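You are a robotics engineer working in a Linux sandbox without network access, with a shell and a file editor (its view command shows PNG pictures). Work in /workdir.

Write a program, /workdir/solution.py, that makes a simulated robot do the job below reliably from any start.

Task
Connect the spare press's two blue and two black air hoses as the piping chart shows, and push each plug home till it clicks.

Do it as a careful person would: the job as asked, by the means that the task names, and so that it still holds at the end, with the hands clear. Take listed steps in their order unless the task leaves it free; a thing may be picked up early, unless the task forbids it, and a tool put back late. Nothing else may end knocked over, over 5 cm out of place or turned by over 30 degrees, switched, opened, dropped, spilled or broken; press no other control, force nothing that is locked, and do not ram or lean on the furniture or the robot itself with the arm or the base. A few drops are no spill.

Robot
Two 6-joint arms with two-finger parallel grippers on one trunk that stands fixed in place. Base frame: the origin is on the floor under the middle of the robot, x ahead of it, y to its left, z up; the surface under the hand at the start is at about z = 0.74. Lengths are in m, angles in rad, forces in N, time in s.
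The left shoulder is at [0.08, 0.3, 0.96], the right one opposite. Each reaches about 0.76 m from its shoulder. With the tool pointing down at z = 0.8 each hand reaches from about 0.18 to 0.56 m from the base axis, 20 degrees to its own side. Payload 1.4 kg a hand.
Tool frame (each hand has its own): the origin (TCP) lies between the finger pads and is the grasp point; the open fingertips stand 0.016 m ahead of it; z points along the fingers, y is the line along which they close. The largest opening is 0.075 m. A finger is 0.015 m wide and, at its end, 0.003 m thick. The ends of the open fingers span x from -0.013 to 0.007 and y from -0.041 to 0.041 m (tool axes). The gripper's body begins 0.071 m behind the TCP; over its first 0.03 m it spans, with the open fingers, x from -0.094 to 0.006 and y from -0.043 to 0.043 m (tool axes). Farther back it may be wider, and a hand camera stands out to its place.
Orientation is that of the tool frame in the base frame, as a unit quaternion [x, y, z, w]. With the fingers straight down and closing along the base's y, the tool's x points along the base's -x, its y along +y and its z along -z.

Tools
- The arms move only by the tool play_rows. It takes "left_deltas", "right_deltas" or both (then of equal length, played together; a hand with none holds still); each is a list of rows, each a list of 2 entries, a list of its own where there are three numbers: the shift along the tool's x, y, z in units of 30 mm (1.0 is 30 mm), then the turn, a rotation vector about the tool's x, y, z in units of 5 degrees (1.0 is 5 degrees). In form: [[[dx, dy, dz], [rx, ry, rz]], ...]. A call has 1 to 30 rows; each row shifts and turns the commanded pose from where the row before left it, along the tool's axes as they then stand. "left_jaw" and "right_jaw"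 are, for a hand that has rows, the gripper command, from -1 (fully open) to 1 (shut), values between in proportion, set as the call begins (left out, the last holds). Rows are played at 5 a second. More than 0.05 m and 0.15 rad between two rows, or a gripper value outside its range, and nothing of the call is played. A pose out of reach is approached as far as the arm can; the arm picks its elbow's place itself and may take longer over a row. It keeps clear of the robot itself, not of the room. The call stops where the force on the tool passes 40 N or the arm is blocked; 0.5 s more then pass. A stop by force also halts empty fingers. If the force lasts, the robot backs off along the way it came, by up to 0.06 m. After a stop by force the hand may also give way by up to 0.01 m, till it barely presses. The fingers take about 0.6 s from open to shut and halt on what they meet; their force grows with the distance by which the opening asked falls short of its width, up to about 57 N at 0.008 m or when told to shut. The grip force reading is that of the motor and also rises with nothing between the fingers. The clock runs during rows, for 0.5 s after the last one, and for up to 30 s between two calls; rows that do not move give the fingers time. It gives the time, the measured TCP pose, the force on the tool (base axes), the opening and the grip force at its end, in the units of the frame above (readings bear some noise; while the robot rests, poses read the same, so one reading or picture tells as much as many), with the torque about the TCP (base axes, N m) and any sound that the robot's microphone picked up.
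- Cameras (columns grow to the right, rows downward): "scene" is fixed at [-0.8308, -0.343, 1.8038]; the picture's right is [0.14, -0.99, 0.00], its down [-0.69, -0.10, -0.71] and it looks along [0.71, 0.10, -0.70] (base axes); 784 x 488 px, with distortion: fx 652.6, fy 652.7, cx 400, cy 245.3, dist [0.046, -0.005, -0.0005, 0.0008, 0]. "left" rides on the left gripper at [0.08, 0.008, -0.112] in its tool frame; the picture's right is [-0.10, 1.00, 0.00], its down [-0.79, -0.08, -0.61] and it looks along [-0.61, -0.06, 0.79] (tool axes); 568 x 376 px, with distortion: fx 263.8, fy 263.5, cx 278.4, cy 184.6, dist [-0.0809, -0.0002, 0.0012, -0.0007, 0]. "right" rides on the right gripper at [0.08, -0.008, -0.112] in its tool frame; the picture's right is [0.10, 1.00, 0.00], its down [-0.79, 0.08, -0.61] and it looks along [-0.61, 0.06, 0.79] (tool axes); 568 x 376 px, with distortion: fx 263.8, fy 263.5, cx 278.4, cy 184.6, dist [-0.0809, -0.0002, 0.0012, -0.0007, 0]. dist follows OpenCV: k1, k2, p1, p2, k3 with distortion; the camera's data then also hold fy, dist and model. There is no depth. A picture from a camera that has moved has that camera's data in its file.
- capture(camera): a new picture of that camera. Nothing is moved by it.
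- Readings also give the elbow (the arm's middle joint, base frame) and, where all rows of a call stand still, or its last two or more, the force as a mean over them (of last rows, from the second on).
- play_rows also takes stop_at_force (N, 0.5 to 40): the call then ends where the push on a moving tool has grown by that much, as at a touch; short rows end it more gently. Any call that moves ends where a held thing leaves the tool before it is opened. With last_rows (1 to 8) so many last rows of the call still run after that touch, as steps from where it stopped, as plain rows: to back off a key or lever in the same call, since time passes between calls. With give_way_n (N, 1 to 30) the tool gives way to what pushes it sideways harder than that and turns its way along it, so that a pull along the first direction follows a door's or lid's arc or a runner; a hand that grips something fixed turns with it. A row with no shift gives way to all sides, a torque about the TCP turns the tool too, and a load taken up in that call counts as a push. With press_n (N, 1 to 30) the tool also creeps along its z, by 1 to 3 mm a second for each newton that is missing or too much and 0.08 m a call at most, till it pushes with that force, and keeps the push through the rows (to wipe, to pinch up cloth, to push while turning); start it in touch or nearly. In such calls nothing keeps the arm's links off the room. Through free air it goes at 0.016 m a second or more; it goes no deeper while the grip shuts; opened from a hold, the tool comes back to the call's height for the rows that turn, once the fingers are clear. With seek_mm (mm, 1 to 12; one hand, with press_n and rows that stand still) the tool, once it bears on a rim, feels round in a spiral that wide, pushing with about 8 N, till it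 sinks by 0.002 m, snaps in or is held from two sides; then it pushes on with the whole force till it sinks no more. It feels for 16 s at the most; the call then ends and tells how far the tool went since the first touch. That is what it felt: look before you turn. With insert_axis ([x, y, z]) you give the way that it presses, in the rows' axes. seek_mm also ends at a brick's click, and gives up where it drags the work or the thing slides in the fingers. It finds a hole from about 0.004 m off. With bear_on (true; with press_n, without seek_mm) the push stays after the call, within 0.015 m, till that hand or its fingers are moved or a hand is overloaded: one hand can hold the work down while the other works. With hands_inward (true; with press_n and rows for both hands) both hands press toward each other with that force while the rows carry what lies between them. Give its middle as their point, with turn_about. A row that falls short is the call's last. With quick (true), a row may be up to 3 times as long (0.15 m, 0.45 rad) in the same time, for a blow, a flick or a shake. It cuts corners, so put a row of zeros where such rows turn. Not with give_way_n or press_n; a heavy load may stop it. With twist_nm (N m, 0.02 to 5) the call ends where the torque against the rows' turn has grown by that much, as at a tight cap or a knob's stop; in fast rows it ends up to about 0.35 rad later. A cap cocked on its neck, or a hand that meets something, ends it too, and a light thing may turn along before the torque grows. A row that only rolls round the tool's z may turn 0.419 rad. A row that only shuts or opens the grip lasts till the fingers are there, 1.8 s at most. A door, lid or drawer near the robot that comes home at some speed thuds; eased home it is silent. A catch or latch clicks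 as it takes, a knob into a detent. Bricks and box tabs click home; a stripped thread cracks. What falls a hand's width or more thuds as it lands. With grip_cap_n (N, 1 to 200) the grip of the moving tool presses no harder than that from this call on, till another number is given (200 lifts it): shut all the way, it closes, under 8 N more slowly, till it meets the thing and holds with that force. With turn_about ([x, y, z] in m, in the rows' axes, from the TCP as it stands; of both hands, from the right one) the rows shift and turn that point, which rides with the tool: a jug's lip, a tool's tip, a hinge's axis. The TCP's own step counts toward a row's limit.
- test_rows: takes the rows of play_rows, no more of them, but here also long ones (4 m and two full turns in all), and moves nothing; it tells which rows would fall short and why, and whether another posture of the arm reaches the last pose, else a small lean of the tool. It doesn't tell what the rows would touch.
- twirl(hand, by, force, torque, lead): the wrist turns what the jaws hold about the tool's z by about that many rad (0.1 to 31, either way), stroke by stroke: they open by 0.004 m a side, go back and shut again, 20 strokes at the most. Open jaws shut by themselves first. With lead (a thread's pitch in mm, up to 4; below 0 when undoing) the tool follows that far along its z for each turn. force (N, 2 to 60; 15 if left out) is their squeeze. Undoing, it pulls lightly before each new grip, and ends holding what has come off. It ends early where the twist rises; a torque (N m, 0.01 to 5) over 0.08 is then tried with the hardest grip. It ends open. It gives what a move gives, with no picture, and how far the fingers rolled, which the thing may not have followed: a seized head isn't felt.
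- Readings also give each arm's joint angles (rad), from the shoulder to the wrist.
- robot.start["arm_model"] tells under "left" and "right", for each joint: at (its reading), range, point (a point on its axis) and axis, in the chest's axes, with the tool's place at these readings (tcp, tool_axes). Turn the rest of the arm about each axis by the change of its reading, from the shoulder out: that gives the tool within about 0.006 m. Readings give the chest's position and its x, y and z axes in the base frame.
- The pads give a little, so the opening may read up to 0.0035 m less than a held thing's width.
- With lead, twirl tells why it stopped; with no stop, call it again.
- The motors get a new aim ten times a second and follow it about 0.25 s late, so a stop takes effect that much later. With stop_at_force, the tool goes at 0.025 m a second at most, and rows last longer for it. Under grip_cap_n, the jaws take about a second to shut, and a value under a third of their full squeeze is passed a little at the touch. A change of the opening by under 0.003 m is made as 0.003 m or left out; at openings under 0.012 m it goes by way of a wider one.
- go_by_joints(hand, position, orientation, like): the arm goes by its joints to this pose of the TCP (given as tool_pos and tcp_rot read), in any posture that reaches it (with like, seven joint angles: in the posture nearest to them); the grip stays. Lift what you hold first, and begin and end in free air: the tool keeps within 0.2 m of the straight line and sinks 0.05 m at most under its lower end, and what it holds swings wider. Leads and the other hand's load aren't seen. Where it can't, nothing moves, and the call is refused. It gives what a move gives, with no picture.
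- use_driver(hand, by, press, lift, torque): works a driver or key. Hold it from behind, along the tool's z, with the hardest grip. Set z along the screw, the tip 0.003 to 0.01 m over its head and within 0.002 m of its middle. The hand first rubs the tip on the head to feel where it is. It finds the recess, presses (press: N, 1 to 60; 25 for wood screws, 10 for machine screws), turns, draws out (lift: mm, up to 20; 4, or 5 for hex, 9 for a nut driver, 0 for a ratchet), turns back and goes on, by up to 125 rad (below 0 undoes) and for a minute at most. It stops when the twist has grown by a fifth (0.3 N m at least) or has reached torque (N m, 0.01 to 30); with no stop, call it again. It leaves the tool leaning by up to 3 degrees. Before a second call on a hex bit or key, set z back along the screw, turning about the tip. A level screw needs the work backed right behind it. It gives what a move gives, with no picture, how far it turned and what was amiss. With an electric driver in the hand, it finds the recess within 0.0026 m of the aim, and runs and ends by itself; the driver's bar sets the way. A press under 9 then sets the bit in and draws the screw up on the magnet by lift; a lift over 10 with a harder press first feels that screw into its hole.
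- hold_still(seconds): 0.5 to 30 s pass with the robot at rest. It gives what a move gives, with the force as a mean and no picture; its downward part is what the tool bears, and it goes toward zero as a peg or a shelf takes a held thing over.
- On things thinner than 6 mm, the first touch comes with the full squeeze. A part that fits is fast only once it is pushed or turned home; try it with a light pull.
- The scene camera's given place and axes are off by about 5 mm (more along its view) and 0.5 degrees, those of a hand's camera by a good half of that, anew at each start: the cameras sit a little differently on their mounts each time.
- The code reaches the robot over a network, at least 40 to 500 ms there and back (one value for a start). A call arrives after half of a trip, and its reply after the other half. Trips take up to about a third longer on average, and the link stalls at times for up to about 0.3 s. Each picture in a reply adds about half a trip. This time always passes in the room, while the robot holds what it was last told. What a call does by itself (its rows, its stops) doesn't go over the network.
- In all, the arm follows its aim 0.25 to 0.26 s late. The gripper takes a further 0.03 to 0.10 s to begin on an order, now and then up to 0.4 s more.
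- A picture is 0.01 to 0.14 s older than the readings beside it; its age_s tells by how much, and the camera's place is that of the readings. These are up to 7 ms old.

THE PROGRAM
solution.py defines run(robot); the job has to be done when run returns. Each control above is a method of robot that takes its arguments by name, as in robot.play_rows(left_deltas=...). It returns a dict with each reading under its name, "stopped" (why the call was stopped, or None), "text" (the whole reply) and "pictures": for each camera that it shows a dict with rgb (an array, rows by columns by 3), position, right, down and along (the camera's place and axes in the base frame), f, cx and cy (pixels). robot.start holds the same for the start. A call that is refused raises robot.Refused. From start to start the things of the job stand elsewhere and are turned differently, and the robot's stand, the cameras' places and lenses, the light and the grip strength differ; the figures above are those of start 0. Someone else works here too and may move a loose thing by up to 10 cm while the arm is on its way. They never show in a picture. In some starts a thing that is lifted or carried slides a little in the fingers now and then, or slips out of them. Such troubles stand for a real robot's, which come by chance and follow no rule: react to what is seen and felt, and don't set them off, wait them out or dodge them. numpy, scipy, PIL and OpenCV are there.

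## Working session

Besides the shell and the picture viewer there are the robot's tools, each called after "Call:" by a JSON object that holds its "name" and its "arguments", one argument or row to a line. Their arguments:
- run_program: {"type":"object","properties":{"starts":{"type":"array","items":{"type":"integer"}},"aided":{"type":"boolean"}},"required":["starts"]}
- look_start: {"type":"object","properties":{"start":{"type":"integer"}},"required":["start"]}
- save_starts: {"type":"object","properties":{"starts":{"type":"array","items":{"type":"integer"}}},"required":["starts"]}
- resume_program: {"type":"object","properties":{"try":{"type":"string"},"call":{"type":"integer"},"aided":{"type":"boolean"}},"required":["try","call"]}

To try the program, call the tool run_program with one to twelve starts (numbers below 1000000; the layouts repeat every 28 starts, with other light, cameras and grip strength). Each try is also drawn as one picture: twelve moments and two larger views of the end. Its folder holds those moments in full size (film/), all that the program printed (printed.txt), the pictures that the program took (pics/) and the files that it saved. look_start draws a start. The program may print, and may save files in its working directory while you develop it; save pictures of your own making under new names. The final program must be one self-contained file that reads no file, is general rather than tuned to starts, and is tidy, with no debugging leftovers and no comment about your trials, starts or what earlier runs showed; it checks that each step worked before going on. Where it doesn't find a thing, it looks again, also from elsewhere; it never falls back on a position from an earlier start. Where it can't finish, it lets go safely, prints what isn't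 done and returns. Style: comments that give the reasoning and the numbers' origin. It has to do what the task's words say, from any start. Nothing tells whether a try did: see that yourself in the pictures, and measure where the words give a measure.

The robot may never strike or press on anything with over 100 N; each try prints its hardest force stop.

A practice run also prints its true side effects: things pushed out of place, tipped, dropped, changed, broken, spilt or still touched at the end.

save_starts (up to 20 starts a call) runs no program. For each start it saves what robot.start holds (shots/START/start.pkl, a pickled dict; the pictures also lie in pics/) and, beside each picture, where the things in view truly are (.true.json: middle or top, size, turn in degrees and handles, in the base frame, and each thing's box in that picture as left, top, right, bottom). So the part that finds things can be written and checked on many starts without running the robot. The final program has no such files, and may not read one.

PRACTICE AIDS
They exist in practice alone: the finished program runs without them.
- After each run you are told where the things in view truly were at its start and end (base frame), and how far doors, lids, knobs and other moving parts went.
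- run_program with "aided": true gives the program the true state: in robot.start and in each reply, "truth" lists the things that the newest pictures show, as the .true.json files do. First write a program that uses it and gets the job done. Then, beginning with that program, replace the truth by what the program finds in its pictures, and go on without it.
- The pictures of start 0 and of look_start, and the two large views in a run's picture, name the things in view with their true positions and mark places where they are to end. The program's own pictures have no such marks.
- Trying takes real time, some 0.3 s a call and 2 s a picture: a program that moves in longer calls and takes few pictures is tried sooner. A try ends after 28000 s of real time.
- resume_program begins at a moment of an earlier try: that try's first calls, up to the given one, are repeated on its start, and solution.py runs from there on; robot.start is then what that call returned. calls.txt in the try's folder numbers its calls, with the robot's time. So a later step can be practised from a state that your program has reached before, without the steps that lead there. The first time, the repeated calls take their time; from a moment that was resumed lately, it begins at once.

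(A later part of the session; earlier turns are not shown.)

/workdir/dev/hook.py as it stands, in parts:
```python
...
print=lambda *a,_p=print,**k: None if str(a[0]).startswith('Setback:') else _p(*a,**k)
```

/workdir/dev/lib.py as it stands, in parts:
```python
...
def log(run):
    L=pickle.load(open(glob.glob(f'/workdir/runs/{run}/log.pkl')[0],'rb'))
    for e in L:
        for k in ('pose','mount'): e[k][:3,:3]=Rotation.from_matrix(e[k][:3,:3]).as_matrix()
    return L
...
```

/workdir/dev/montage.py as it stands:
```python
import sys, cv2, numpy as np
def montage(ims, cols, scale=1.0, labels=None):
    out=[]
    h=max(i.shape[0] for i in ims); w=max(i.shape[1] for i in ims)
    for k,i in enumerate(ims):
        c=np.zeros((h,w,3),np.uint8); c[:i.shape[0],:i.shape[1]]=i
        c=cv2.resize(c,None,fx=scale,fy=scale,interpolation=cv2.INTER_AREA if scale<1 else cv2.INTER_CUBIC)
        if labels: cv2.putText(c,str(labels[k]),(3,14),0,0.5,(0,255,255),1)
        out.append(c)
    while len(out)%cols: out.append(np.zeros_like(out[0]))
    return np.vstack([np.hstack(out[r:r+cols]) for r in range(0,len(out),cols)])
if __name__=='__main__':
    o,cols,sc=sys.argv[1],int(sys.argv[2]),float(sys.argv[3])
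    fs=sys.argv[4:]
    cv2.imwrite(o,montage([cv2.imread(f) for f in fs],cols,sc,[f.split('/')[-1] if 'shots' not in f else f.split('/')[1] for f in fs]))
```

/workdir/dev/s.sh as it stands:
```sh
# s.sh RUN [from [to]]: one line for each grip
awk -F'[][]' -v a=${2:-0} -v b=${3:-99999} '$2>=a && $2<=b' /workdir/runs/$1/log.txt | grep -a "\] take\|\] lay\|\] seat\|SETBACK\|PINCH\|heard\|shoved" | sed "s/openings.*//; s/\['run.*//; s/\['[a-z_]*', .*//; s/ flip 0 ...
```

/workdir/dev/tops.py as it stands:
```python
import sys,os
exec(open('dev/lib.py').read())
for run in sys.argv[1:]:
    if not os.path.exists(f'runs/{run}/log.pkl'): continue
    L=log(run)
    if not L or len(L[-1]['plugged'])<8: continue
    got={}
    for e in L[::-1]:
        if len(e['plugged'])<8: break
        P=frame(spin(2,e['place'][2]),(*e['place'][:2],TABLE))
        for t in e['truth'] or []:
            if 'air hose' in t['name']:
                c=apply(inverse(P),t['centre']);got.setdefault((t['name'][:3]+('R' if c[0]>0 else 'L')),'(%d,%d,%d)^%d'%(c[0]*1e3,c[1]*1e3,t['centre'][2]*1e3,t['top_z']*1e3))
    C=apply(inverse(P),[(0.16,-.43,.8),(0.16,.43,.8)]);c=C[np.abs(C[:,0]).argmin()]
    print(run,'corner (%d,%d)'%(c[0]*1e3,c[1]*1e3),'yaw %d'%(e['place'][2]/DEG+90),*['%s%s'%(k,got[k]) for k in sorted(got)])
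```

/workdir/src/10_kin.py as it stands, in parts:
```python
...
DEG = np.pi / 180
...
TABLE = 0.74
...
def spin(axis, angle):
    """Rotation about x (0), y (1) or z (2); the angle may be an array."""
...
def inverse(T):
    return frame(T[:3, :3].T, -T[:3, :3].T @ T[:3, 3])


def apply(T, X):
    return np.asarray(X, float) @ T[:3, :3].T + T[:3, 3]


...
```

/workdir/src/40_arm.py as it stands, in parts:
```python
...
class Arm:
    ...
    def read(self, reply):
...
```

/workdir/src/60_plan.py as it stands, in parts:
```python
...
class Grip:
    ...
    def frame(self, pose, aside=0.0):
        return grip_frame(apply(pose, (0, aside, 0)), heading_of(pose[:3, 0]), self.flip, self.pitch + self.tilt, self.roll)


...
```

Call:
{"name": "run_program", "arguments": {
  "starts": [40,42,44,74,22,25],
  "aided": true
}}

```text
start 40: the program ran to its end; ended at 2180 s after 977 calls; force stops 0; side effects: none; picture: runs/050_start40/film.png
truly, at the start (base frame, m): blue air hose middle [-0.042, -0.516, 0.745]; blue hose plug middle [-0.157, -0.52, 0.747], turned -100.0 degrees; blue hose plug middle [-0.149, -0.479, 0.747], turned -108.0 degrees; blue air hose middle [0.048, -0.619, 0.747]; blue hose plug middle [-0.048, -0.557, 0.747], turned -138.0 degrees; black air hose middle [0.493, -0.056, 0.746]; black hose plug middle [0.588, -0.119, 0.747], turned 43.0 degrees; black hose plug middle [0.559, -0.148, 0.747], turned 35.0 degrees; black air hose middle [0.4, -0.035, 0.744]; black hose plug middle [0.473, -0.122, 0.747], turned 25.0 degrees; black hose plug middle [0.436, -0.142, 0.747], turned 19.0 degrees; spare press middle [0.322, -0.415, 0.787], turned -134.0 degrees; piping chart middle [0.467, -0.553, 0.873], turned -135.0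 degrees
truly, at the end (base frame, m): blue air hose middle [0.278, -0.249, 0.769]; blue hose plug middle [0.318, -0.356, 0.786], turned 49.0 degrees; blue hose plug middle [0.393, -0.253, 0.786], turned 56.0 degrees; blue air hose middle [0.171, -0.419, 0.779]; blue hose plug middle [0.182, -0.543, 0.786], turned 49.0 degrees; blue hose plug middle [0.297, -0.385, 0.786], turned 56.0 degrees; black air hose middle [0.493, -0.056, 0.745]; black hose plug middle [0.587, -0.12, 0.747], turned 43.0 degrees; black hose plug middle [0.558, -0.149, 0.747], turned 35.0 degrees; black air hose middle [0.101, -0.426, 0.763]; black hose plug middle [0.205, -0.511, 0.786], turned -127.0 degrees; black hose plug middle [0.205, -0.352, 0.748], turned -55.0 degrees; spare press middle [0.344, -0.44, 0.787], turned -126.0 degrees; piping chart middle [0.479, -0.559, 0.873], turned -131.0 degrees
Not done: black plug in port LEFT B, black plug in port 3, black plug in port 4
cpu 114 moves 3 shift [ 8.  2. 35.]

start 42: the program ran to its end; ended at 1648 s after 930 calls; force stops 0; side effects: none; picture: runs/050_start42/film.png
truly, at the start (base frame, m): blue air hose middle [-0.002, -0.52, 0.747]; blue hose plug middle [-0.102, -0.465, 0.747], turned -132.0 degrees; blue hose plug middle [-0.074, -0.436, 0.747], turned -140.0 degrees; blue air hose middle [0.037, -0.56, 0.747]; blue hose plug middle [-0.066, -0.509, 0.747], turned -131.0 degrees; blue hose plug middle [-0.038, -0.479, 0.747], turned -138.0 degrees; black air hose middle [0.493, -0.056, 0.744]; black hose plug middle [0.587, -0.12, 0.747], turned 42.0 degrees; black hose plug middle [0.557, -0.15, 0.747], turned 34.0 degrees; black air hose middle [0.386, -0.106, 0.744]; black hose plug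 middle [0.489, -0.154, 0.747], turned 52.0 degrees; black hose plug middle [0.465, -0.187, 0.747], turned 44.0 degrees; spare press middle [0.275, -0.437, 0.787], turned -129.0 degrees; piping chart middle [0.441, -0.594, 0.873], turned -135.0 degrees
truly, at the end (base frame, m): blue air hose middle [0.131, -0.436, 0.773]; blue hose plug middle [0.138, -0.561, 0.786], turned 47.0 degrees; blue hose plug middle [0.253, -0.404, 0.785], turned 56.0 degrees; blue air hose middle [0.237, -0.266, 0.767]; blue hose plug middle [0.274, -0.374, 0.786], turned 48.0 degrees; blue hose plug middle [0.349, -0.272, 0.786], turned 57.0 degrees; black air hose middle [0.204, -0.314, 0.781]; black hose plug middle [0.234, -0.43, 0.786], turned 51.0 degrees; black hose plug middle [0.325, -0.304, 0.786], turned 56.0 degrees; black air hose middle [0.103, -0.435, 0.778]; black hose plug middle [0.161, -0.529, 0.786], turned 51.0 degrees; black hose plug middle [0.213, -0.458, 0.786], turned 55.0 degrees; spare press middle [0.3, -0.458, 0.787], turned -126.0 degrees; piping chart middle [0.441, -0.594, 0.873], turned -135.0 degrees
All eight plugs have clicked home.
cpu 71 moves 5 shift [ 3.  0. 35.]

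start 44: the program ran to its end; ended at 2743 s after 1388 calls; force stops 0; side effects: none; picture: runs/050_start44/film.png
truly, at the start (base frame, m): blue air hose middle [0.072, -0.648, 0.745]; blue hose plug middle [-0.057, -0.62, 0.747], turned -120.0 degrees; blue hose plug middle [0.065, -0.515, 0.747], turned -176.0 degrees; blue air hose middle [-0.049, -0.537, 0.744]; blue hose plug middle [-0.12, -0.447, 0.747], turned -155.0 degrees; blue hose plug middle [-0.084, -0.429, 0.747], turned -161.0 degrees; black air hose middle [0.492, -0.058, 0.744]; black hose plug middle [0.586, -0.121, 0.747], turned 43.0 degrees; black hose plug middle [0.557, -0.15, 0.747], turned 35.0 degrees; black air hose middle [0.328, -0.084, 0.744]; black hose plug middle [0.442, -0.077, 0.747], turned 81.0 degrees; black hose plug middle [0.436, -0.118, 0.747], turned 72.0 degrees; spare press middle [0.279, -0.431, 0.787], turned -140.0 degrees; piping chart middle [0.464, -0.562, 0.873], turned -142.0 degrees
truly, at the end (base frame, m): blue air hose middle [0.277, -0.263, 0.768]; blue hose plug middle [0.295, -0.374, 0.786], turned 38.0 degrees; blue hose plug middle [0.389, -0.288, 0.785], turned 45.0 degrees; blue air hose middle [0.142, -0.41, 0.767]; blue hose plug middle [0.125, -0.529, 0.786], turned 32.0 degrees; blue hose plug middle [0.269, -0.398, 0.786], turned 42.0 degrees; black air hose middle [0.496, -0.063, 0.744]; black hose plug middle [0.59, -0.131, 0.747], turned 42.0 degrees; black hose plug middle [0.56, -0.153, 0.747], turned 37.0 degrees; black air hose middle [0.079, -0.412, 0.768]; black hose plug middle [0.154, -0.503, 0.786], turned -137.0 degrees; black hose plug middle [0.183, -0.451, 0.749], turned -99.0 degrees; spare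 press middle [0.305, -0.461, 0.787], turned -138.0 degrees; piping chart middle [0.464, -0.562, 0.873], turned -142.0 degrees
Not done: black plug in port LEFT B, black plug in port 3, black plug in port 4
cpu 139 moves 3 shift [ 3. -2. 39.]

start 74: the program ran to its end; ended at 4870 s after 2399 calls; force stops 1, the hardest at 40 N; side effects: air hose blue2 is still touched; picture: runs/050_start74/film.png
truly, at the start (base frame, m): blue air hose middle [-0.04, -0.552, 0.747]; blue hose plug middle [-0.152, -0.525, 0.747], turned -118.0 degrees; blue hose plug middle [-0.132, -0.489, 0.747], turned -126.0 degrees; blue air hose middle [0.116, -0.523, 0.744]; blue hose plug middle [0.001, -0.525, 0.747], turned -86.0 degrees; blue hose plug middle [0.008, -0.486, 0.747], turned -89.0 degrees; black air hose middle [0.493, -0.056, 0.746]; black hose plug middle [0.588, -0.12, 0.747], turned 43.0 degrees; black hose plug middle [0.559, -0.148, 0.747], turned 35.0 degrees; black air hose middle [0.418, -0.065, 0.744]; black hose plug middle [0.495, -0.149, 0.747], turned 28.0 degrees; black hose plug middle [0.46, -0.17, 0.747], turned 22.0 degrees; spare press middle [0.279, -0.438, 0.789], turned -137.0 degrees; piping chart middle [0.486, -0.559, 0.873], turned -130.0 degrees
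truly, at the end (base frame, m): blue air hose middle [0.239, -0.26, 0.769]; blue hose plug middle [0.268, -0.37, 0.786], turned 43.0 degrees; blue hose plug middle [0.353, -0.276, 0.786], turned 52.0 degrees; blue air hose middle [0.128, -0.427, 0.824]; blue hose plug middle [0.114, -0.542, 0.786], turned 44.0 degrees; blue hose plug middle [0.245, -0.397, 0.787], turned 42.0 degrees; black air hose middle [0.493, -0.057, 0.744]; black hose plug middle [0.586, -0.121, 0.747], turned 42.0 degrees; black hose plug middle [0.558, -0.149, 0.747], turned 35.0 degrees; black air hose middle [0.02, -0.517, 0.815]; black hose plug middle [0.139, -0.514, 0.786], turned -127.0 degrees; black hose plug middle [-0.011, -0.602, 0.754], turned -102.0 degrees; spare press middle [0.286, -0.456, 0.787], turned -132.0 degrees; piping chart middle [0.486, -0.559, 0.873], turned -130.0 degrees
Not done: black plug in port LEFT B, black plug in port 3, black plug in port 4
cpu 219 moves 10 shift [ 6.  7. 16.]

start 22: the program ran to its end; ended at 1863 s after 1193 calls; force stops 0; side effects: none; picture: runs/050_start22/film.png
truly, at the start (base frame, m): blue air hose middle [0.081, -0.681, 0.744]; blue hose plug middle [-0.028, -0.651, 0.747], turned -118.0 degrees; blue hose plug middle [-0.01, -0.614, 0.747], turned -127.0 degrees; blue air hose middle [0.005, -0.516, 0.744]; black air hose middle [0.493, -0.056, 0.744]; black hose plug middle [0.587, -0.12, 0.747], turned 42.0 degrees; black hose plug middle [0.557, -0.15, 0.747], turned 34.0 degrees; black air hose middle [0.397, -0.138, 0.744]; black hose plug middle [0.485, -0.211, 0.747], turned 37.0 degrees; black hose plug middle [0.452, -0.237, 0.747], turned 29.0 degrees; spare press middle [0.29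, -0.431, 0.787], turned -130.0 degrees; piping chart middle [0.446, -0.58, 0.873], turned -137.0 degrees
truly, at the end (base frame, m): blue air hose middle [0.25, -0.264, 0.772]; blue hose plug middle [0.291, -0.37, 0.786], turned 48.0 degrees; blue hose plug middle [0.367, -0.268, 0.785], turned 55.0 degrees; blue air hose middle [0.146, -0.43, 0.773]; blue hose plug middle [0.153, -0.555, 0.786], turned 47.0 degrees; blue hose plug middle [0.27, -0.399, 0.785], turned 55.0 degrees; black air hose middle [0.222, -0.308, 0.785]; black hose plug middle [0.25, -0.425, 0.786], turned 52.0 degrees; black hose plug middle [0.343, -0.3, 0.786], turned 55.0 degrees; black air hose middle [0.12, -0.429, 0.778]; black hose plug middle [0.177, -0.524, 0.786], turned 52.0 degrees; black hose plug middle [0.229, -0.453, 0.786], turned 54.0 degrees; spare press middle [0.316, -0.454, 0.787], turned -127.0 degrees; piping chart middle [0.454, -0.586, 0.873], turned -135.0 degrees
All eight plugs have clicked home.
cpu 79 moves 4 shift [ 4.  0. 38.]

start 25: the program ran to its end; ended at 4132 s after 1723 calls; force stops 0; side effects: none; picture: runs/050_start25/film.png
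truly, at the start (base frame, m): blue air hose middle [-0.075, -0.525, 0.749]; blue hose plug middle [-0.159, -0.449, 0.747], turned -146.0 degrees; blue hose plug middle [-0.126, -0.425, 0.747], turned -153.0 degrees; blue air hose middle [0.037, -0.585, 0.745]; blue hose plug middle [-0.046, -0.508, 0.747], turned -145.0 degrees; blue hose plug middle [-0.012, -0.484, 0.747], turned -154.0 degrees; black air hose middle [0.493, -0.056, 0.744]; black hose plug middle [0.587, -0.12, 0.747], turned 43.0 degrees; black hose plug middle [0.558, -0.149, 0.747], turned 35.0 degrees; black air hose middle [0.434, -0.126, 0.744]; black hose plug middle [0.535, -0.177, 0.747], turned 50.0 degrees; black hose plug middle [0.509, -0.21, 0.747], turned 42.0 degrees; spare press middle [0.281, -0.42, 0.787], turned -131.0 degrees; piping chart middle [0.437, -0.596, 0.873], turned -141.0 degrees
truly, at the end (base frame, m): blue air hose middle [0.139, -0.417, 0.774]; blue hose plug middle [0.14, -0.535, 0.786], turned 46.0 degrees; blue hose plug middle [0.265, -0.385, 0.786], turned 54.0 degrees; blue air hose middle [0.255, -0.249, 0.768]; blue hose plug middle [0.288, -0.357, 0.786], turned 44.0 degrees; blue hose plug middle [0.369, -0.26, 0.786], turned 53.0 degrees; black air hose middle [0.498, -0.052, 0.745]; black hose plug middle [0.587, -0.12, 0.747], turned 39.0 degrees; black hose plug middle [0.555, -0.152, 0.747], turned 30.0 degrees; black air hose middle [0.08, -0.429, 0.775]; black hose plug middle [0.165, -0.505, 0.786], turned -130.0 degrees; black hose plug middle [0.175, -0.474, 0.75], turned -104.0 degrees; spare press middle [0.309, -0.442, 0.787], turned -130.0 degrees; piping chart middle [0.438, -0.596, 0.873], turned -141.0 degrees
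Not done: black plug in port LEFT B, black plug in port 3, black plug in port 4
cpu 161 moves 4 shift [ 1. -1. 37.]
```

```bash
cd /workdir; for s in 40 44 25 74; do echo "== $s"; sh dev/s.sh 050_start$s | uniq -f1 | cut -c1-190; done; python3 dev/tops.py 050_start42 050_start22
```

```text
== 40

[68] shoved RIGHT A 0.03 F 20.7546
[90] shoved RIGHT A 0.0189 F 20.4203
[98] take blue (325,-379,-153) right p24 c0.23 | lay (-280,0,0) 
[151] take blue (-280,-9,16) right p12 c0.04 | seat LEFT A | snap
[205] take blue (-369,-217,84) right p12 c0.55 | seat 1 | snap
[269] take blue (324,-300,-175) right p12 c0.03 | seat RIGHT A | !! sits badly in the fingers  | lay (439,-280,-164) low
[325] take blue (451,23,-38) right p18 c0.00 | seat RIGHT A | snap
[390] take blue (343,-160,-59) right p12 c0.06 | seat 2 | snap
[447] take black (-294,-128,53) right p12 c0.00 | lay (320,-80,-14) 
[502] take black (323,-97,-77) right p12 c0.00 | lay (399,-40,-30) 
[544] take black (291,-42,-14) right p12 c0.08 | seat RIGHT B | snap
[602] !! no plug can be taken 
== 44

[71] shoved RIGHT A 0.03 F 22.4988
[98] shoved LEFT A 0.03 F 17.4292
[123] shoved RIGHT A 0.0085 F 20.3554
[131] take blue (213,-119,144) right flip 1 p-10 c0.05 | lay (-322,-78,0) 
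[222] take blue (-321,-93,18) right p12 c0.15 | seat LEFT A | snap
[297] take blue (-392,-210,69) right p12 c0.51 | seat 1 | snap
[385] take blue (309,-299,169) right p18 roll -10 c0.50 | lay (359,40,-29) 
[460] take blue (355,31,-34) right p12 c0.07 | seat RIGHT A | snap
[533] take blue (338,-148,-49) right p12 c0.01 | seat 2 | snap
[643] take black (-433,-68,4) right p24 roll 10 c0.48 | !! the fingers hold no plug, or more than one 
[704] take black (-359,-194,43) right p12 c0.47 | lay (320,-40,0) 
[757] take black (305,-38,-3) right p0 c0.11 | seat RIGHT B | snap
[819] !! no plug can be taken 
[876] take black (84,-92,36) right p0 roll 10 c0.50 | !! the arm fell short 
[900] take black (83,-91,34) right p0 roll 10 c0.50 | !! the arm fell short 
[924] take black (85,-91,34) right p0 roll 10 c0.48 | !! the arm fell short 
[948] take black (83,-91,34) right p0 roll 10 c0.50 | !! the arm fell short 
[972] take black (83,-91,34) right p0 roll 10 c0.48 | !! the arm fell short 
[998] take black (84,-90,34) right p0 roll 10 c0.50 | !! the arm fell short 
[1022] take black (83,-91,36) right p0 roll 10 c0.50 | !! the arm fell short 
[1046] take black (84,-91,36) right p0 roll 10 c0.50 | !! the arm fell short 
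[1095] take black (82,-91,36) right p0 roll 10 c0.50 | !! there is no room for the hand 
[1122] !! no plug can be taken 
[1139] take black (83,-90,36) right p0 roll 10 c0.50 | !! there is no room for the hand 
[1192] !! no plug can be taken 
[1209] take black (83,-89,36) right p0 roll 10 c0.50 | !! there is no room for the hand 
[1239] !! no plug can be taken 
[1256] take black (83,-90,34) right p0 roll 10 c0.49 | !! there is no room for the hand 
[1283] !! no plug can be taken 
[1300] take black (84,-91,34) right p0 roll 10 c0.50 | !! the arm fell short 
[1324] take black (83,-90,36) right p0 roll 10 c0.50 | !! the arm fell short 
[1352] take black (84,-91,34) right p0 roll 10 c0.49 | !! the arm fell short 
[1377] take black (83,-91,36) right p0 roll 10 c0.50 | !! the arm fell short 
== 25

[62] shoved RIGHT A 0.03 F 22.6226
[86] shoved LEFT A 0.0283 F 18.4151
[111] shoved RIGHT A 0.0086 F 21.6178
[119] take blue (241,-216,165) right flip 1 p-10 c0.52 | lay (-280,-39,-15) 
[175] take blue (-277,-48,0) right p12 c0.14 | seat LEFT A | snap
[257] take blue (-331,-110,36) right p12 c0.76 | seat 1 | snap
[366] take blue (304,-356,166) right p24 c0.05 | lay (360,78,-30) 
[437] take blue (356,76,-43) right p12 c0.03 | seat RIGHT A | snap
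[520] take blue (295,-129,-51) right p12 c0.47 | seat 2 | snap
[590] take black (-342,5,-4) right p12 c0.58 | lay (320,-40,-15) 
[670] take black (303,-69,-77) right p12 c0.53 | lay (400,-40,-30) 
[710] take black (387,-44,-34) right p6 c0.00 | seat RIGHT B | snap
[777] !! no plug can be taken 
== 74

[31] take blue (267,-124,-142) right p18 c1.07 | lay (280,40,-90) PULL 0.19
[126] shoved RIGHT A 0.03 F 22.0886
[132] take blue (282,-323,-168) right p12 c0.50 | lay (-319,39,0) 
[188] take blue (-312,23,22) right p12 c0.49 | seat LEFT A | snap
[270] take blue (-350,-99,33) right p12 c0.54 | seat 1 | snap
[334] take blue (410,-162,-110) right p12 c0.39 | lay (359,-39,-30) 
[392] take blue (366,-254,-138) right p12 c0.02 | lay (359,40,-29) 
[454] take blue (377,128,-52) right p12 c1.00 | lay (443,38,14)  | !! stopped in row 22 (right hand): the force on the tool passed its limit at 40 N (the readings are from after the stop); t
[528] take blue (403,111,-59) right p6 c0.19 | seat RIGHT A | !! does not go into port RIGHT A  | lay (399,39,-45) low
[615] take blue (346,78,-90) right p12 c0.21 | PINCH 0.06 | lay (479,-100,0) 
[655] take blue (469,-71,-16) right p12 c0.34 | seat RIGHT A | snap
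[730] take blue (343,-254,179) right p6 c0.17 | seat 2 | snap
[802] take black (-393,-47,0) right p18 c0.64 | lay (321,-40,-14) 
[893] take black (291,-97,-134) right p12 c0.46 | lay (360,-39,-29) 
[948] take black (355,-46,-25) right p6 c0.39 | seat RIGHT B | snap
[998] take black (256,-242,-155) right p12 roll -10 c0.03 | PINCH 0.17 | lay (252,-154,-119) DRAG
[1043] take black (197,-177,26) right p0 roll 10 c1.00 | PINCH 0.06 | lay (342,-175,-74) DRAG
[1087] take black (223,-65,22) right p24 c0.06 | lay (399,-240,-90) low
[1127] take black (339,-154,-48) right p0 c0.00 | seat 4 | !! does not go into port 4  | lay (359,-120,-59) low
[1227] take black (284,-114,-61) right p12 c0.05 | PINCH 0.06 | !! the hose is not where it was 
[1271] take black (267,-130,-35) right p6 c0.00 | PINCH 0.084 | !! the hose is not where it was 
[1316] take black (254,-152,-38) right p-10 c0.01 | PINCH 0.108 | !! the hose is not where it was 
[1362] take black (281,-115,-65) right p6 c0.12 | PINCH 0.06 | !! the hose is not where it was 
[1407] take black (246,-183,-40) right p-10 c0.30 | PINCH 0.084 | !! the fingers hold no hose, or more than one 
[1444] take black (314,-115,-59) right p0 c0.05 | seat 4 | !! does not go into port 4  | lay (319,-80,-45) low
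[1568] take black (297,-84,-47) right p12 c0.13 | PINCH 0.132 | !! the fingers hold no hose, or more than one 
[1625] take black (200,-174,-122) right p-10 roll -10 c0.00 | PINCH 0.17 | !! the fingers hold no hose, or more than one 
[1672] take black (305,-77,-39) right p0 c0.01 | seat 4 | !! the arm fell short  | lay (319,-39,-45) low
[1779] take black (222,-187,45) right p6 roll 10 c0.17 | PINCH 0.084 | !! the fingers hold no hose, or more than one 
[1836] take black (253,-78,-35) right p0 c0.01 | seat 4 | !! the arm fell short  | lay (319,-39,-45) low
[1937] take black (246,-220,37) right p0 roll 10 c0.02 | PINCH 0.132 | !! the hose is not where it was 
[1984] take black (253,-97,-61) right p0 c0.00 | seat 4 | !! the arm fell short  | lay (359,-79,-45) low
[2077] take black (235,-84,-87) right p12 c0.90 | PINCH 0.108 | !! the hose is not where it was 
[2124] !! no plug can be taken 
[2161] take black (234,-115,-67) right p0 c0.22 | PINCH 0.17 | !! the hose is not where it was 
[2208] take black (284,-103,-78) right p0 c0.13 | !! is not where it was 
[2255] !! no plug can be taken 
[2292] take black (225,-143,2) right p0 c0.11 | PINCH 0.17 | !! the fingers hold no hose, or more than one 
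[2350] take black (234,-129,-59) right p-10 c0.08 | PINCH 0.132 | !! the hose is not where it was 
[2397] !! no plug can be taken 
050_start42 corner (64,-127) yaw -35 blaL(-55,-159,781)^786 blaR(102,-170,778)^786 bluL(-113,-160,767)^786 bluR(86,-147,773)^785
050_start22 corner (79,-137) yaw -36 blaL(-55,-161,785)^789 blaR(102,-170,778)^786 bluL(-107,-165,772)^785 bluR(87,-149,773)^785
```

```bash
cd /workdir; cat dev/maps.py; for s in 40 44 25 42 22; do grep -a -B3 -A1 "take black" runs/050_start$s/log.txt | grep -a -E "scan|choose RIGHT B" | head -6 | cut -c1-150; echo; done; python3 dev/maps.py 050_start40:544,602 050_start44:757,819 050_start25:710,777
```

```text
# maps.py RUN:n,n,... ...: ground maps as they stood after those calls
exec(open('dev/lib.py').read())
ims=[];names=[]
for arg in sys.argv[1:]:
  run,ns=arg.split(':');L=log(run);b=Bench(FakeRobot(0))
  idx=[max(i for i,e in enumerate(L) if e['n']<=n) for n in eval('['+ns+']')]
  for i,e in enumerate(L[:max(idx)+1]):
    if e['place'] is None or e.get('held') is not None: continue
    b.place=e['place'];b.plugged=e['plugged']
    if any(0<=k-i<16 for k in idx): b.note_table(shot_of(e))
    if i in idx:
        im=draw_ground(b,crop=False)
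        for p in b.loose:
            path,bend=b.trace(p);c=(255,0,255) if bend>0 else (0,255,255)
            for x in np.c_[cells_of(path[24::3])]: cv2.circle(im,(int(x[1]),int(x[0])),1,c,-1)
            x=cells_of(apply(p.pose,(.035,0,0)));cv2.circle(im,(int(x[1]),int(x[0])),2,c,-1)
        u,v=np.meshgrid(np.arange(-.66,.66,.0025),np.arange(.24,-.42,-.0025))
        ims.append(im[cells_of(apply(b.press,np.dstack([u,v,0*u])))]);names.append('%s [%d]'%(run,e['n']))
cv2.imwrite('/tmp/a.png',montage(ims,2,1.1,names))
[447] scan a(-294,-128,53)0.0 a(-261,-81,44)0.1 a(-360,-4,-8)0.4 a(-399,3,-8)0.5
[447] choose RIGHT B (False, None) of 4 bend -1
[502] scan a(323,-97,-77)0.0 a(-400,6,-6)0.3 a(-360,0,-10)0.4
[502] choose RIGHT B (True, None) of 1 bend -1
[544] scan a(291,-42,-14)0.1 a(-360,0,-10)0.4 a(-400,6,-6)0.3
[544] choose RIGHT B (True, None) of 1 bend 1

[643] scan a(-433,-68,4)0.5 a(-393,-68,4)0.5 a(-330,-173,41)0.0 a(-358,-195,41)0.9
[643] choose RIGHT B (False, None) of 4 bend -1
[704] scan a(-429,-54,0)0.4 a(-330,-171,40)0.0 a(-393,-60,2)0.2 a(-359,-194,43)0.5
[704] choose RIGHT B (False, None) of 4 bend -1
[757] scan a(-431,-58,2)0.4 a(-394,-58,2)0.5 a(305,-38,-3)0.1 a(110,-97,54)0.1
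[757] choose RIGHT B (True, None) of 2 bend 1

[590] scan a(-297,-4,-11)0.3 a(-342,5,-4)0.6 a(-422,-1,-6)0.5 a(-378,-6,-8)0.5
[590] choose RIGHT B (False, None) of 4 bend -1
[670] scan a(303,-69,-77)0.5 a(-382,-1,-8)0.4 a(-426,5,-6)0.5
[670] choose RIGHT B (True, None) of 1 bend -1
[710] scan a(387,-44,-34)0.0 a(-426,5,-6)0.5 a(-382,-1,-8)0.4 a(112,-78,64)0.5
[710] choose RIGHT B (True, None) of 2 bend 1

[584] scan a(-441,24,-7)0.5 a(-404,18,-5)0.5 a(-317,-32,-1)0.1 a(-357,-35,0)0.4
[584] choose RIGHT B (False, None) of 4 bend -1
[638] scan a(-444,24,-5)0.1 a(-405,23,-5)0.4 a(377,-42,-62)0.5
[638] choose RIGHT B (True, None) of 1 bend -1
[680] scan a(410,-231,-118)0.0 a(431,-84,-77)0.2 a(-444,24,-5)0.1 a(-405,23,-5)0.4
[680] choose RIGHT B (True, None) of 2 bend -1

[809] scan a(-427,9,-6)0.4 a(-386,2,-8)0.4 a(-254,-29,-19)0.5 a(-298,-10,-13)0.4
[809] choose RIGHT B (False, None) of 4 bend -1
[873] scan a(318,-147,-76)0.4 a(-390,10,-8)0.5 a(-432,17,-6)0.5
[873] choose RIGHT B (True, None) of 1 bend -1
[917] scan a(406,-247,-100)0.1 a(317,-44,-19)0.2 a(-390,10,-8)0.5 a(-432,17,-6)0.5
[917] choose RIGHT B (True, None) of 2 bend -1
```

View /tmp/a.png

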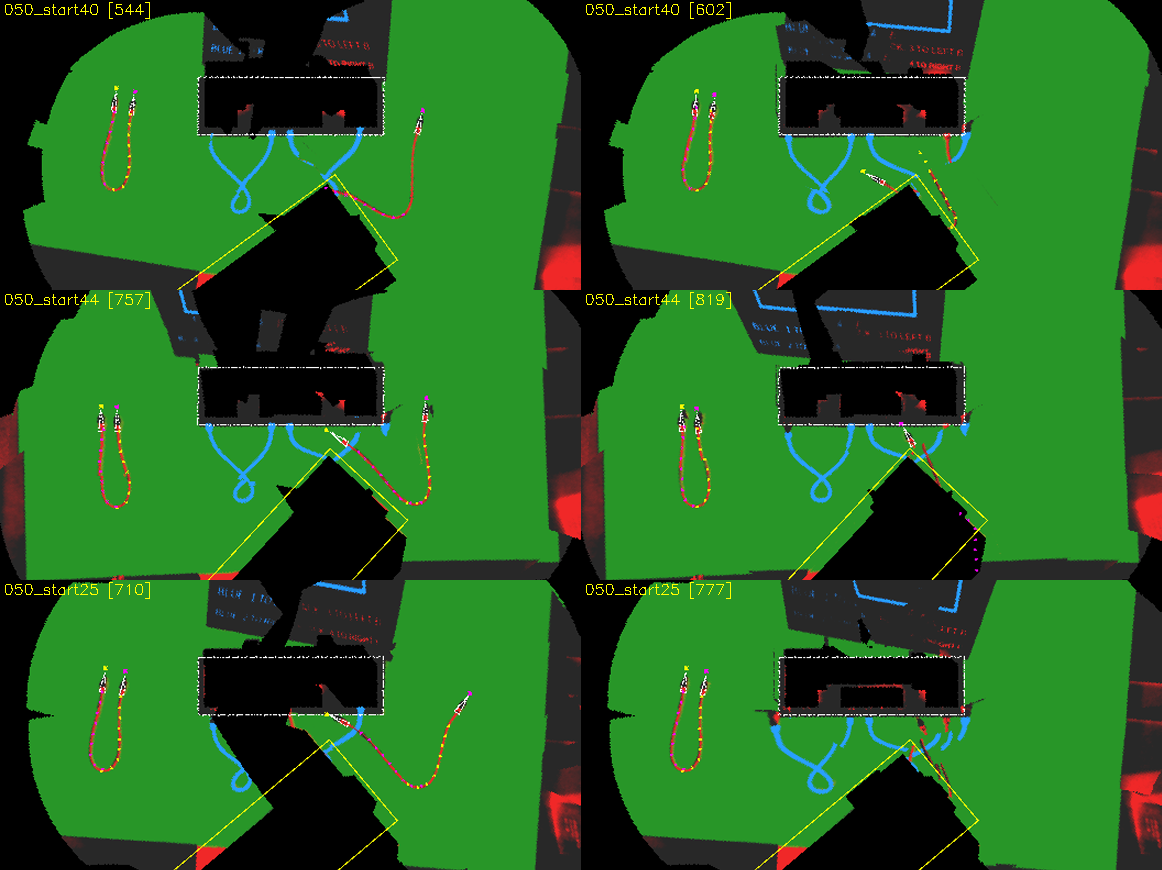

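```bash
cd /workdir; python3 dev/maps.py 050_start74:948,998 049_start14:1090,1146 049_start18:699,758 050_start25:590,670
```

```text
(no output)
```

View /tmp/a.png

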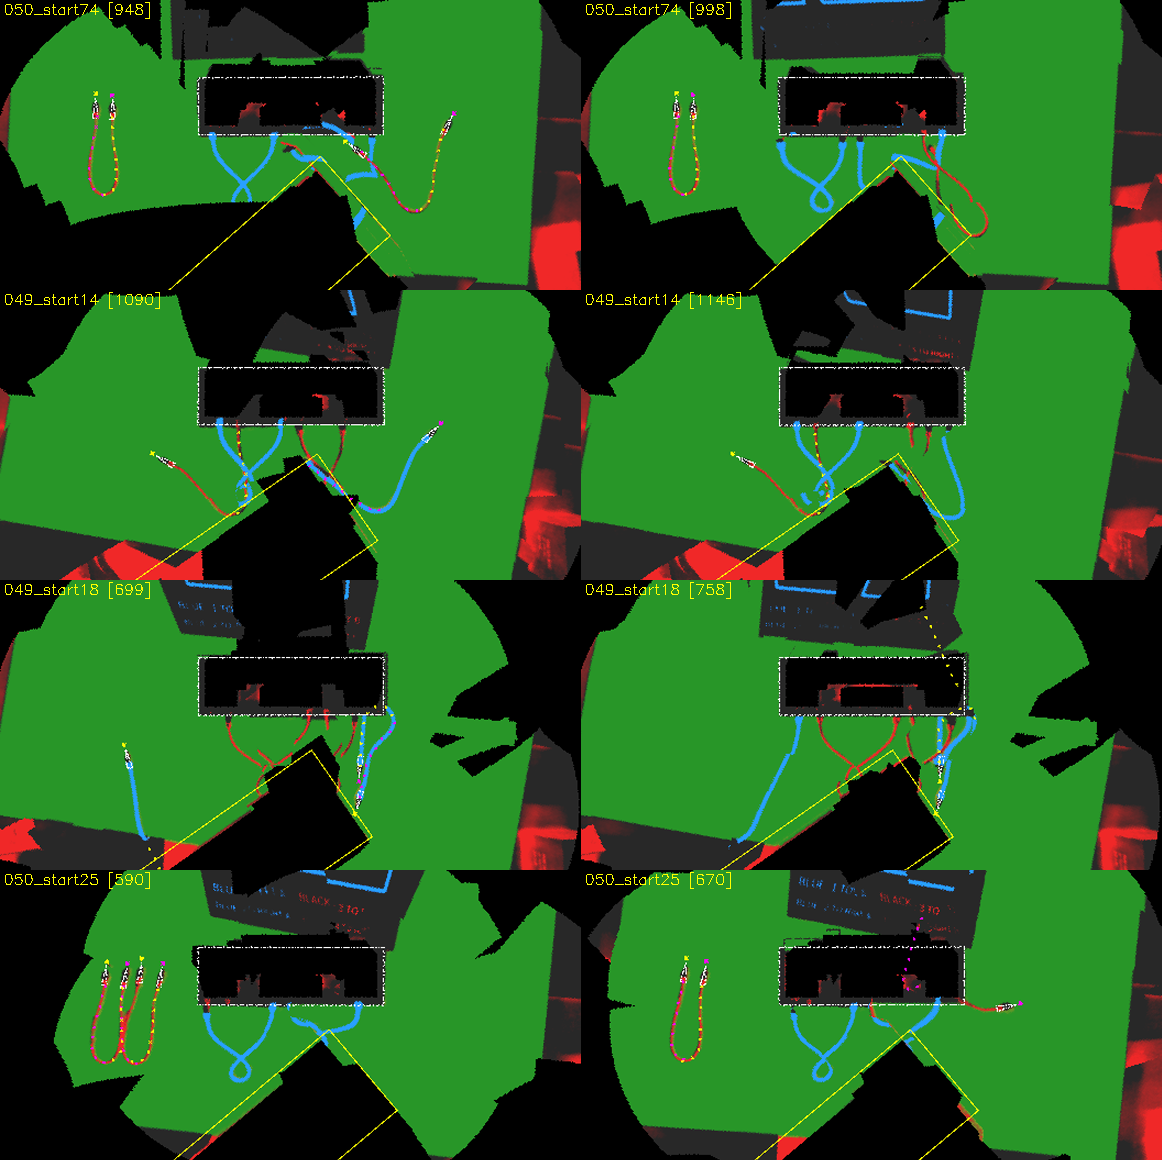

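```bash
cd /workdir; cat > dev/lays.py <<'E'
import sys,re,os
exec(open('dev/lib.py').read())
# for each high lay: planned spot, bend assumed, and where both plugs truly came to lie
for run in sys.argv[1:]:
    L=log(run);txt=open(f'runs/{run}/log.txt',errors='ignore').read()
    for m in re.finditer(r'bend (-?1)\n\[(\d+)\] take (\w+) (\S+) \w+ flip (\d).*\n(?:.*\n){1,4}?\[(\d+)\] lay \((\S+),(\S+),(\S+)\) \(True,\)\n(?:.*\n)*?\[(\d+)\] scan',txt):
        bend,n0,colour,src,flip,n1,u,v,h,n2=m.groups();spot=np.array([int(u),int(v)])*1e-3
        seen={}
        for e in L:
            if int(n1)<e['n']<=int(n2)+8 and e['held'] is None:
                P=inverse(frame(spin(2,e['place'][2]),(*e['place'][:2],TABLE)))
                for t in e['truth'] or []:
                    if t['name'].startswith(colour):
                        c=apply(P,t['centre']);seen[(t['name'][-4:],*np.round(c[:2]*50))]=(t['name'][-4:],c)
        pl=sorted([c for k,c in seen.values() if k=='plug' and not(abs(c[1]+.07)<.012 and abs(c[2]-.046)<.004)],key=lambda c:np.linalg.norm(c[:2]-spot))
        if not pl: continue
        F=frame(spin(2,int(h)*DEG+np.pi/2),(*spot,0));rel=[apply(inverse(F),c) for c in pl[:2]]
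        print(run[4:],n0,colour,src,'f'+flip,'->',(int(u),int(v),int(h)),'bend',bend,'| rel',*[(r*1e3).round().astype(int) for r in rel],'FLIP' if len(rel)>1 and np.sign(rel[1][1])!=int(bend) and np.linalg.norm(rel[1][:2])<.42 else '')
E
python3 dev/lays.py $(ls runs | grep -E "^0(48|49|50)") | cut -c1-150
```

```text
start12 96 black (-328,-83,-20) f0 -> (479, -79, -59) bend -1 | rel [-37  37   7] [-187  100    8] FLIP
start14 357 black (-356,-38,4) f0 -> (441, -39, -59) bend -1 | rel [-16   3   7] [-182   90    8] FLIP
start14 837 blue (284,-167,139) f1 -> (-280, -39, -15) bend 1 | rel [3 1 7] [-149  102    7] 
start14 1572 blue (247,-202,152) f1 -> (479, -80, 14) bend 1 | rel [ 3 -3  7] [-203   56    7] 
start18 166 black (-363,-127,-5) f0 -> (442, -1, -45) bend -1 | rel [4 8 7] [-176   91    8] FLIP
start18 636 black (-424,-43,-6) f0 -> (-318, -40, 15) bend 1 | rel [-5 12  7] [-151  129    7] 
start18 842 blue (267,-344,-166) f0 -> (-359, -40, 0) bend 1 | rel [-5 -1  7] [ -2 -11   7] FLIP
start18 1015 blue (420,-132,-95) f0 -> (358, 1, -44) bend -1 | rel [-186 -169    7] [-187 -168    7] 
start18 1087 blue (348,-252,-140) f0 -> (359, -79, -29) bend -1 | rel [-189  -80    7] [-134  211    8] FLIP
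start18 1135 blue (332,-265,-141) f0 -> (359, 0, -14) bend -1 | rel [133 151   9] [150 169   8] FLIP
start18 1228 blue (257,-6,-17) f0 -> (484, -67, 29) bend 1 | rel [-88 125   7] [180  -4   7] FLIP
start21 116 black (-369,-109,12) f0 -> (400, 39, -15) bend -1 | rel [-22  28   7] [-158   88    8] FLIP
start21 530 blue (379,-274,177) f0 -> (-320, -40, 15) bend 1 | rel [-22 -96   9] [-116 -174   54] FLIP
start21 631 blue (-218,-98,5) f0 -> (-304, -137, 14) bend 1 | rel [ 59 -11   7] [56 35  7] 
start21 667 blue (-352,-91,3) f0 -> (360, -39, 0) bend -1 | rel [-1 -1  7] [-103 -148    7] 
start21 711 blue (507,-147,-60) f0 -> (-320, -40, 15) bend 1 | rel [-7 -2  7] [-288  120    7] 
start24 100 black (-310,16,-6) f0 -> (39, -158, 44) bend -1 | rel [ 2 -8  8] [ -38 -136   14] 
start24 147 black (44,-152,45) f0 -> (360, -39, -29) bend -1 | rel [-4 -8  7] [-216  -73    7] 
start24 857 blue (82,-278,135) f1 -> (-320, -80, -104) bend 1 | rel [-45  40   7] [-355  106  -27] 
start24 909 blue (-358,-33,-75) f0 -> (-279, -79, -75) bend 1 | rel [-1  5  7] [-181  172    7] 
start24 1341 blue (268,-361,172) f1 -> (291, -190, 59) bend -1 | rel [49  5  7] 
start8 43 black (-327,-70,13) f0 -> (79, -160, 60) bend -1 | rel [ -8 -20   7] [-125 -144    7] 
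start8 91 black (100,-150,38) f0 -> (319, 0, 0) bend -1 | rel [-10  -9   7] [-186  -44    7] 
start8 547 blue (332,-136,148) f1 -> (-120, -280, -90) bend 1 | rel [221 265  64] [373 159   8] 
start8 603 blue (368,-285,154) f1 -> (0, -240, -60) bend 1 | rel [-3  4  7] [-38  94   7] 
start8 649 blue (-3,-239,-59) f0 -> (-320, -39, 14) bend 1 | rel [-4  6  7] [-119  131    7] 
start8 831 blue (206,-119,177) f1 -> (279, -200, 89) bend -1 | rel [ 0 -1  7] [-228 -132    7] 
start14 151 black (-357,-23,3) f0 -> (360, 39, -30) bend -1 | rel [-77  69   7] [-183   82    8] FLIP
start14 201 black (259,7,23) f0 -> (360, 0, -30) bend -1 | rel [-3 -1  7] [-53 -98   7] 
start14 798 blue (212,-266,162) f1 -> (-319, 0, -15) bend 1 | rel [-6  4  7] [-265  121    7] 
start14 981 blue (239,-303,155) f1 -> (-399, -200, 150) bend -1 | rel [-4  4  7] [-177 -147    7] 
start14 1035 blue (-392,-200,136) f0 -> (320, -79, -29) bend -1 | rel [-12   0   8] [-13  -1   8] 
start16 94 black (-430,-89,10) f0 -> (441, 40, -29) bend -1 | rel [-11  11   7] [-113   89    8] FLIP
start16 536 blue (244,-106,156) f1 -> (-286, -87, 0) bend 1 | rel [ -6 -10   7] [  0 -15   7] FLIP
start16 1623 blue (207,-76,64) f0 -> (359, 120, -14) bend -1 | rel [6 0 7] [ -62 -127    7] 
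start17 92 black (-304,-100,18) f0 -> (320, 0, 0) bend -1 | rel [-6 -4  7] [-80  64  12] FLIP
start17 430 blue (405,-173,-170) f0 -> (-320, -40, 14) bend 1 | rel [ -2 -13   8] [-16 -31   7] FLIP
start17 704 blue (346,-266,-168) f0 -> (359, 0, 0) bend -1 | rel [ 3 -8  7] [ -83 -121    7] 
start18 145 black (-377,-40,-21) f0 -> (399, -45, -45) bend -1 | rel [-1  2  7] [-137   85    8] FLIP
start18 565 blue (272,-349,-160) f0 -> (-319, -40, 0) bend 1 | rel [-211  -16    8] [-320  -87 -231] FLIP
start18 649 blue (-300,-249,37) f0 -> (-319, 0, -15) bend -1 | rel [-177    5    8] [-177    5    8] FLIP
start18 886 blue (157,-182,169) f1 -> (397, -79, 14) bend 1 | rel [-27 -14   8] [ 19 -37   8] FLIP
start18 934 blue (427,-37,76) f1 -> (397, 0, 14) bend 1 | rel [-7 -7  8] [ -83 -146    7] FLIP
start18 990 blue (399,1,-9) f0 -> (280, -80, -15) bend -1 | rel [-12  -2   8] [ -95 -185    7] 
start49 92 black (-364,-110,15) f0 -> (400, 39, -15) bend -1 | rel [-11 -10   7] [-218  -58    9] 
start49 420 blue (350,-133,-143) f0 -> (-320, -79, 29) bend 1 | rel [ 4 -2  7] [-257  130    7] 
start49 593 blue (450,-220,-177) f0 -> (319, 0, 0) bend -1 | rel [-2  0  7] [ -82 -111    7] 
start52 113 black (-393,62,-14) f0 -> (39, -160, 44) bend -1 | rel [ 1 -7  7] [ -82 -144    7] 
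start52 176 black (40,-160,39) f0 -> (279, -39, -15) bend -1 | rel [-1 -1  7] [-89 -79   7] 
start52 499 blue (351,-129,-173) f1 -> (-159, -200, -89) bend 1 | rel [  6 -36   7] [74 65 41] 
start52 550 blue (-163,-235,-130) f0 -> (-320, 39, 0) bend 1 | rel [0 2 7] [-268 -272    7] FLIP
start52 900 blue (341,-335,163) f1 -> (240, -160, 59) bend -1 | rel [-3 -8  7] [-130 -146    7] 
start22 91 blue (313,-172,-172) f0 -> (-319, 40, -15) bend 1 | rel [-2 -1  7] [-21 -36  12] FLIP
start22 639 blue (287,-316,-164) f0 -> (360, 39, -30) bend -1 | rel [ 1 -1  7] [-183 -145    7] 
start22 809 black (-298,-10,-13) f0 -> (320, -40, -15) bend -1 | rel [-100  -32    7] [-354   62    7] FLIP
start22 873 black (318,-147,-76) f0 -> (320, -40, -15) bend -1 | rel [-2 -4  7] [-177 -139    7] 
start25 119 blue (241,-216,165) f1 -> (-280, -39, -15) bend 1 | rel [-6 -4  7] [-64  66   7] 
start25 366 blue (304,-356,166) f0 -> (360, 78, -30) bend -1 | rel [-1 -9  7] [-118 -140    7] 
start25 590 black (-342,5,-4) f0 -> (320, -40, -15) bend -1 | rel [-40   5   8] [-252  274    7] FLIP
start25 670 black (303,-69,-77) f0 -> (400, -40, -30) bend -1 | rel [-8  5  7] [-187  195   42] FLIP
start40 98 blue (325,-379,-153) f0 -> (-280, 0, 0) bend 1 | rel [-9  3  7] [-11   3   7] 
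start40 447 black (-294,-128,53) f0 -> (320, -80, -14) bend -1 | rel [-16  -4   8] [-232  258    7] FLIP
start40 502 black (323,-97,-77) f0 -> (399, -40, -30) bend -1 | rel [-58  91   7] [-300  222    9] FLIP
start42 148 blue (213,-258,174) f1 -> (-279, 0, -15) bend 1 | rel [-10  -6   9] [-85  95   7] 
start42 349 blue (242,-290,151) f1 -> (480, -240, -150) bend -1 | rel [-4  0  7] [-16 -50   7] 
start42 393 blue (482,-235,-153) f0 -> (279, -79, -14) bend -1 | rel [ 2 -6  7] [ -97 -141    7] 
start42 584 black (-357,-35,0) f0 -> (360, -40, -30) bend -1 | rel [  6 -20   7] [-333   84    7] FLIP
start42 638 black (377,-42,-62) f0 -> (439, -79, -59) bend -1 | rel [ 4 -3  7] [ -93 -119    7] 
start44 131 blue (213,-119,144) f1 -> (-322, -78, 0) bend 1 | rel [-6  2  7] [-131   99    7] 
start44 704 black (-359,-194,43) f0 -> (320, -40, 0) bend -1 | rel [-4 13  7] [-80 183  40] FLIP
start74 132 blue (282,-323,-168) f0 -> (-319, 39, 0) bend 1 | rel [-9 -6  7] [-9 -6  7] FLIP
start74 334 blue (410,-162,-110) f0 -> (359, -39, -30) bend -1 | rel [-188 -122    7] [-190 -122    7] 
start74 392 blue (366,-254,-138) f0 -> (359, 40, -29) bend -1 | rel [ 23 -16  10] [66 22 10] FLIP
start74 454 blue (377,128,-52) f0 -> (443, 38, 14) bend 1 | rel [61 18  7] [69 20  7] 
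start74 615 blue (346,78,-90) f0 -> (479, -100, 0) bend 1 | rel [16  0  7] [47 -4  7] FLIP
start74 802 black (-393,-47,0) f0 -> (321, -40, -14) bend -1 | rel [-70  10  10] [-158  315   58] FLIP
start74 893 black (291,-97,-134) f0 -> (360, -39, -29) bend -1 | rel [-15  -5   7] [-160  151   49] FLIP
```

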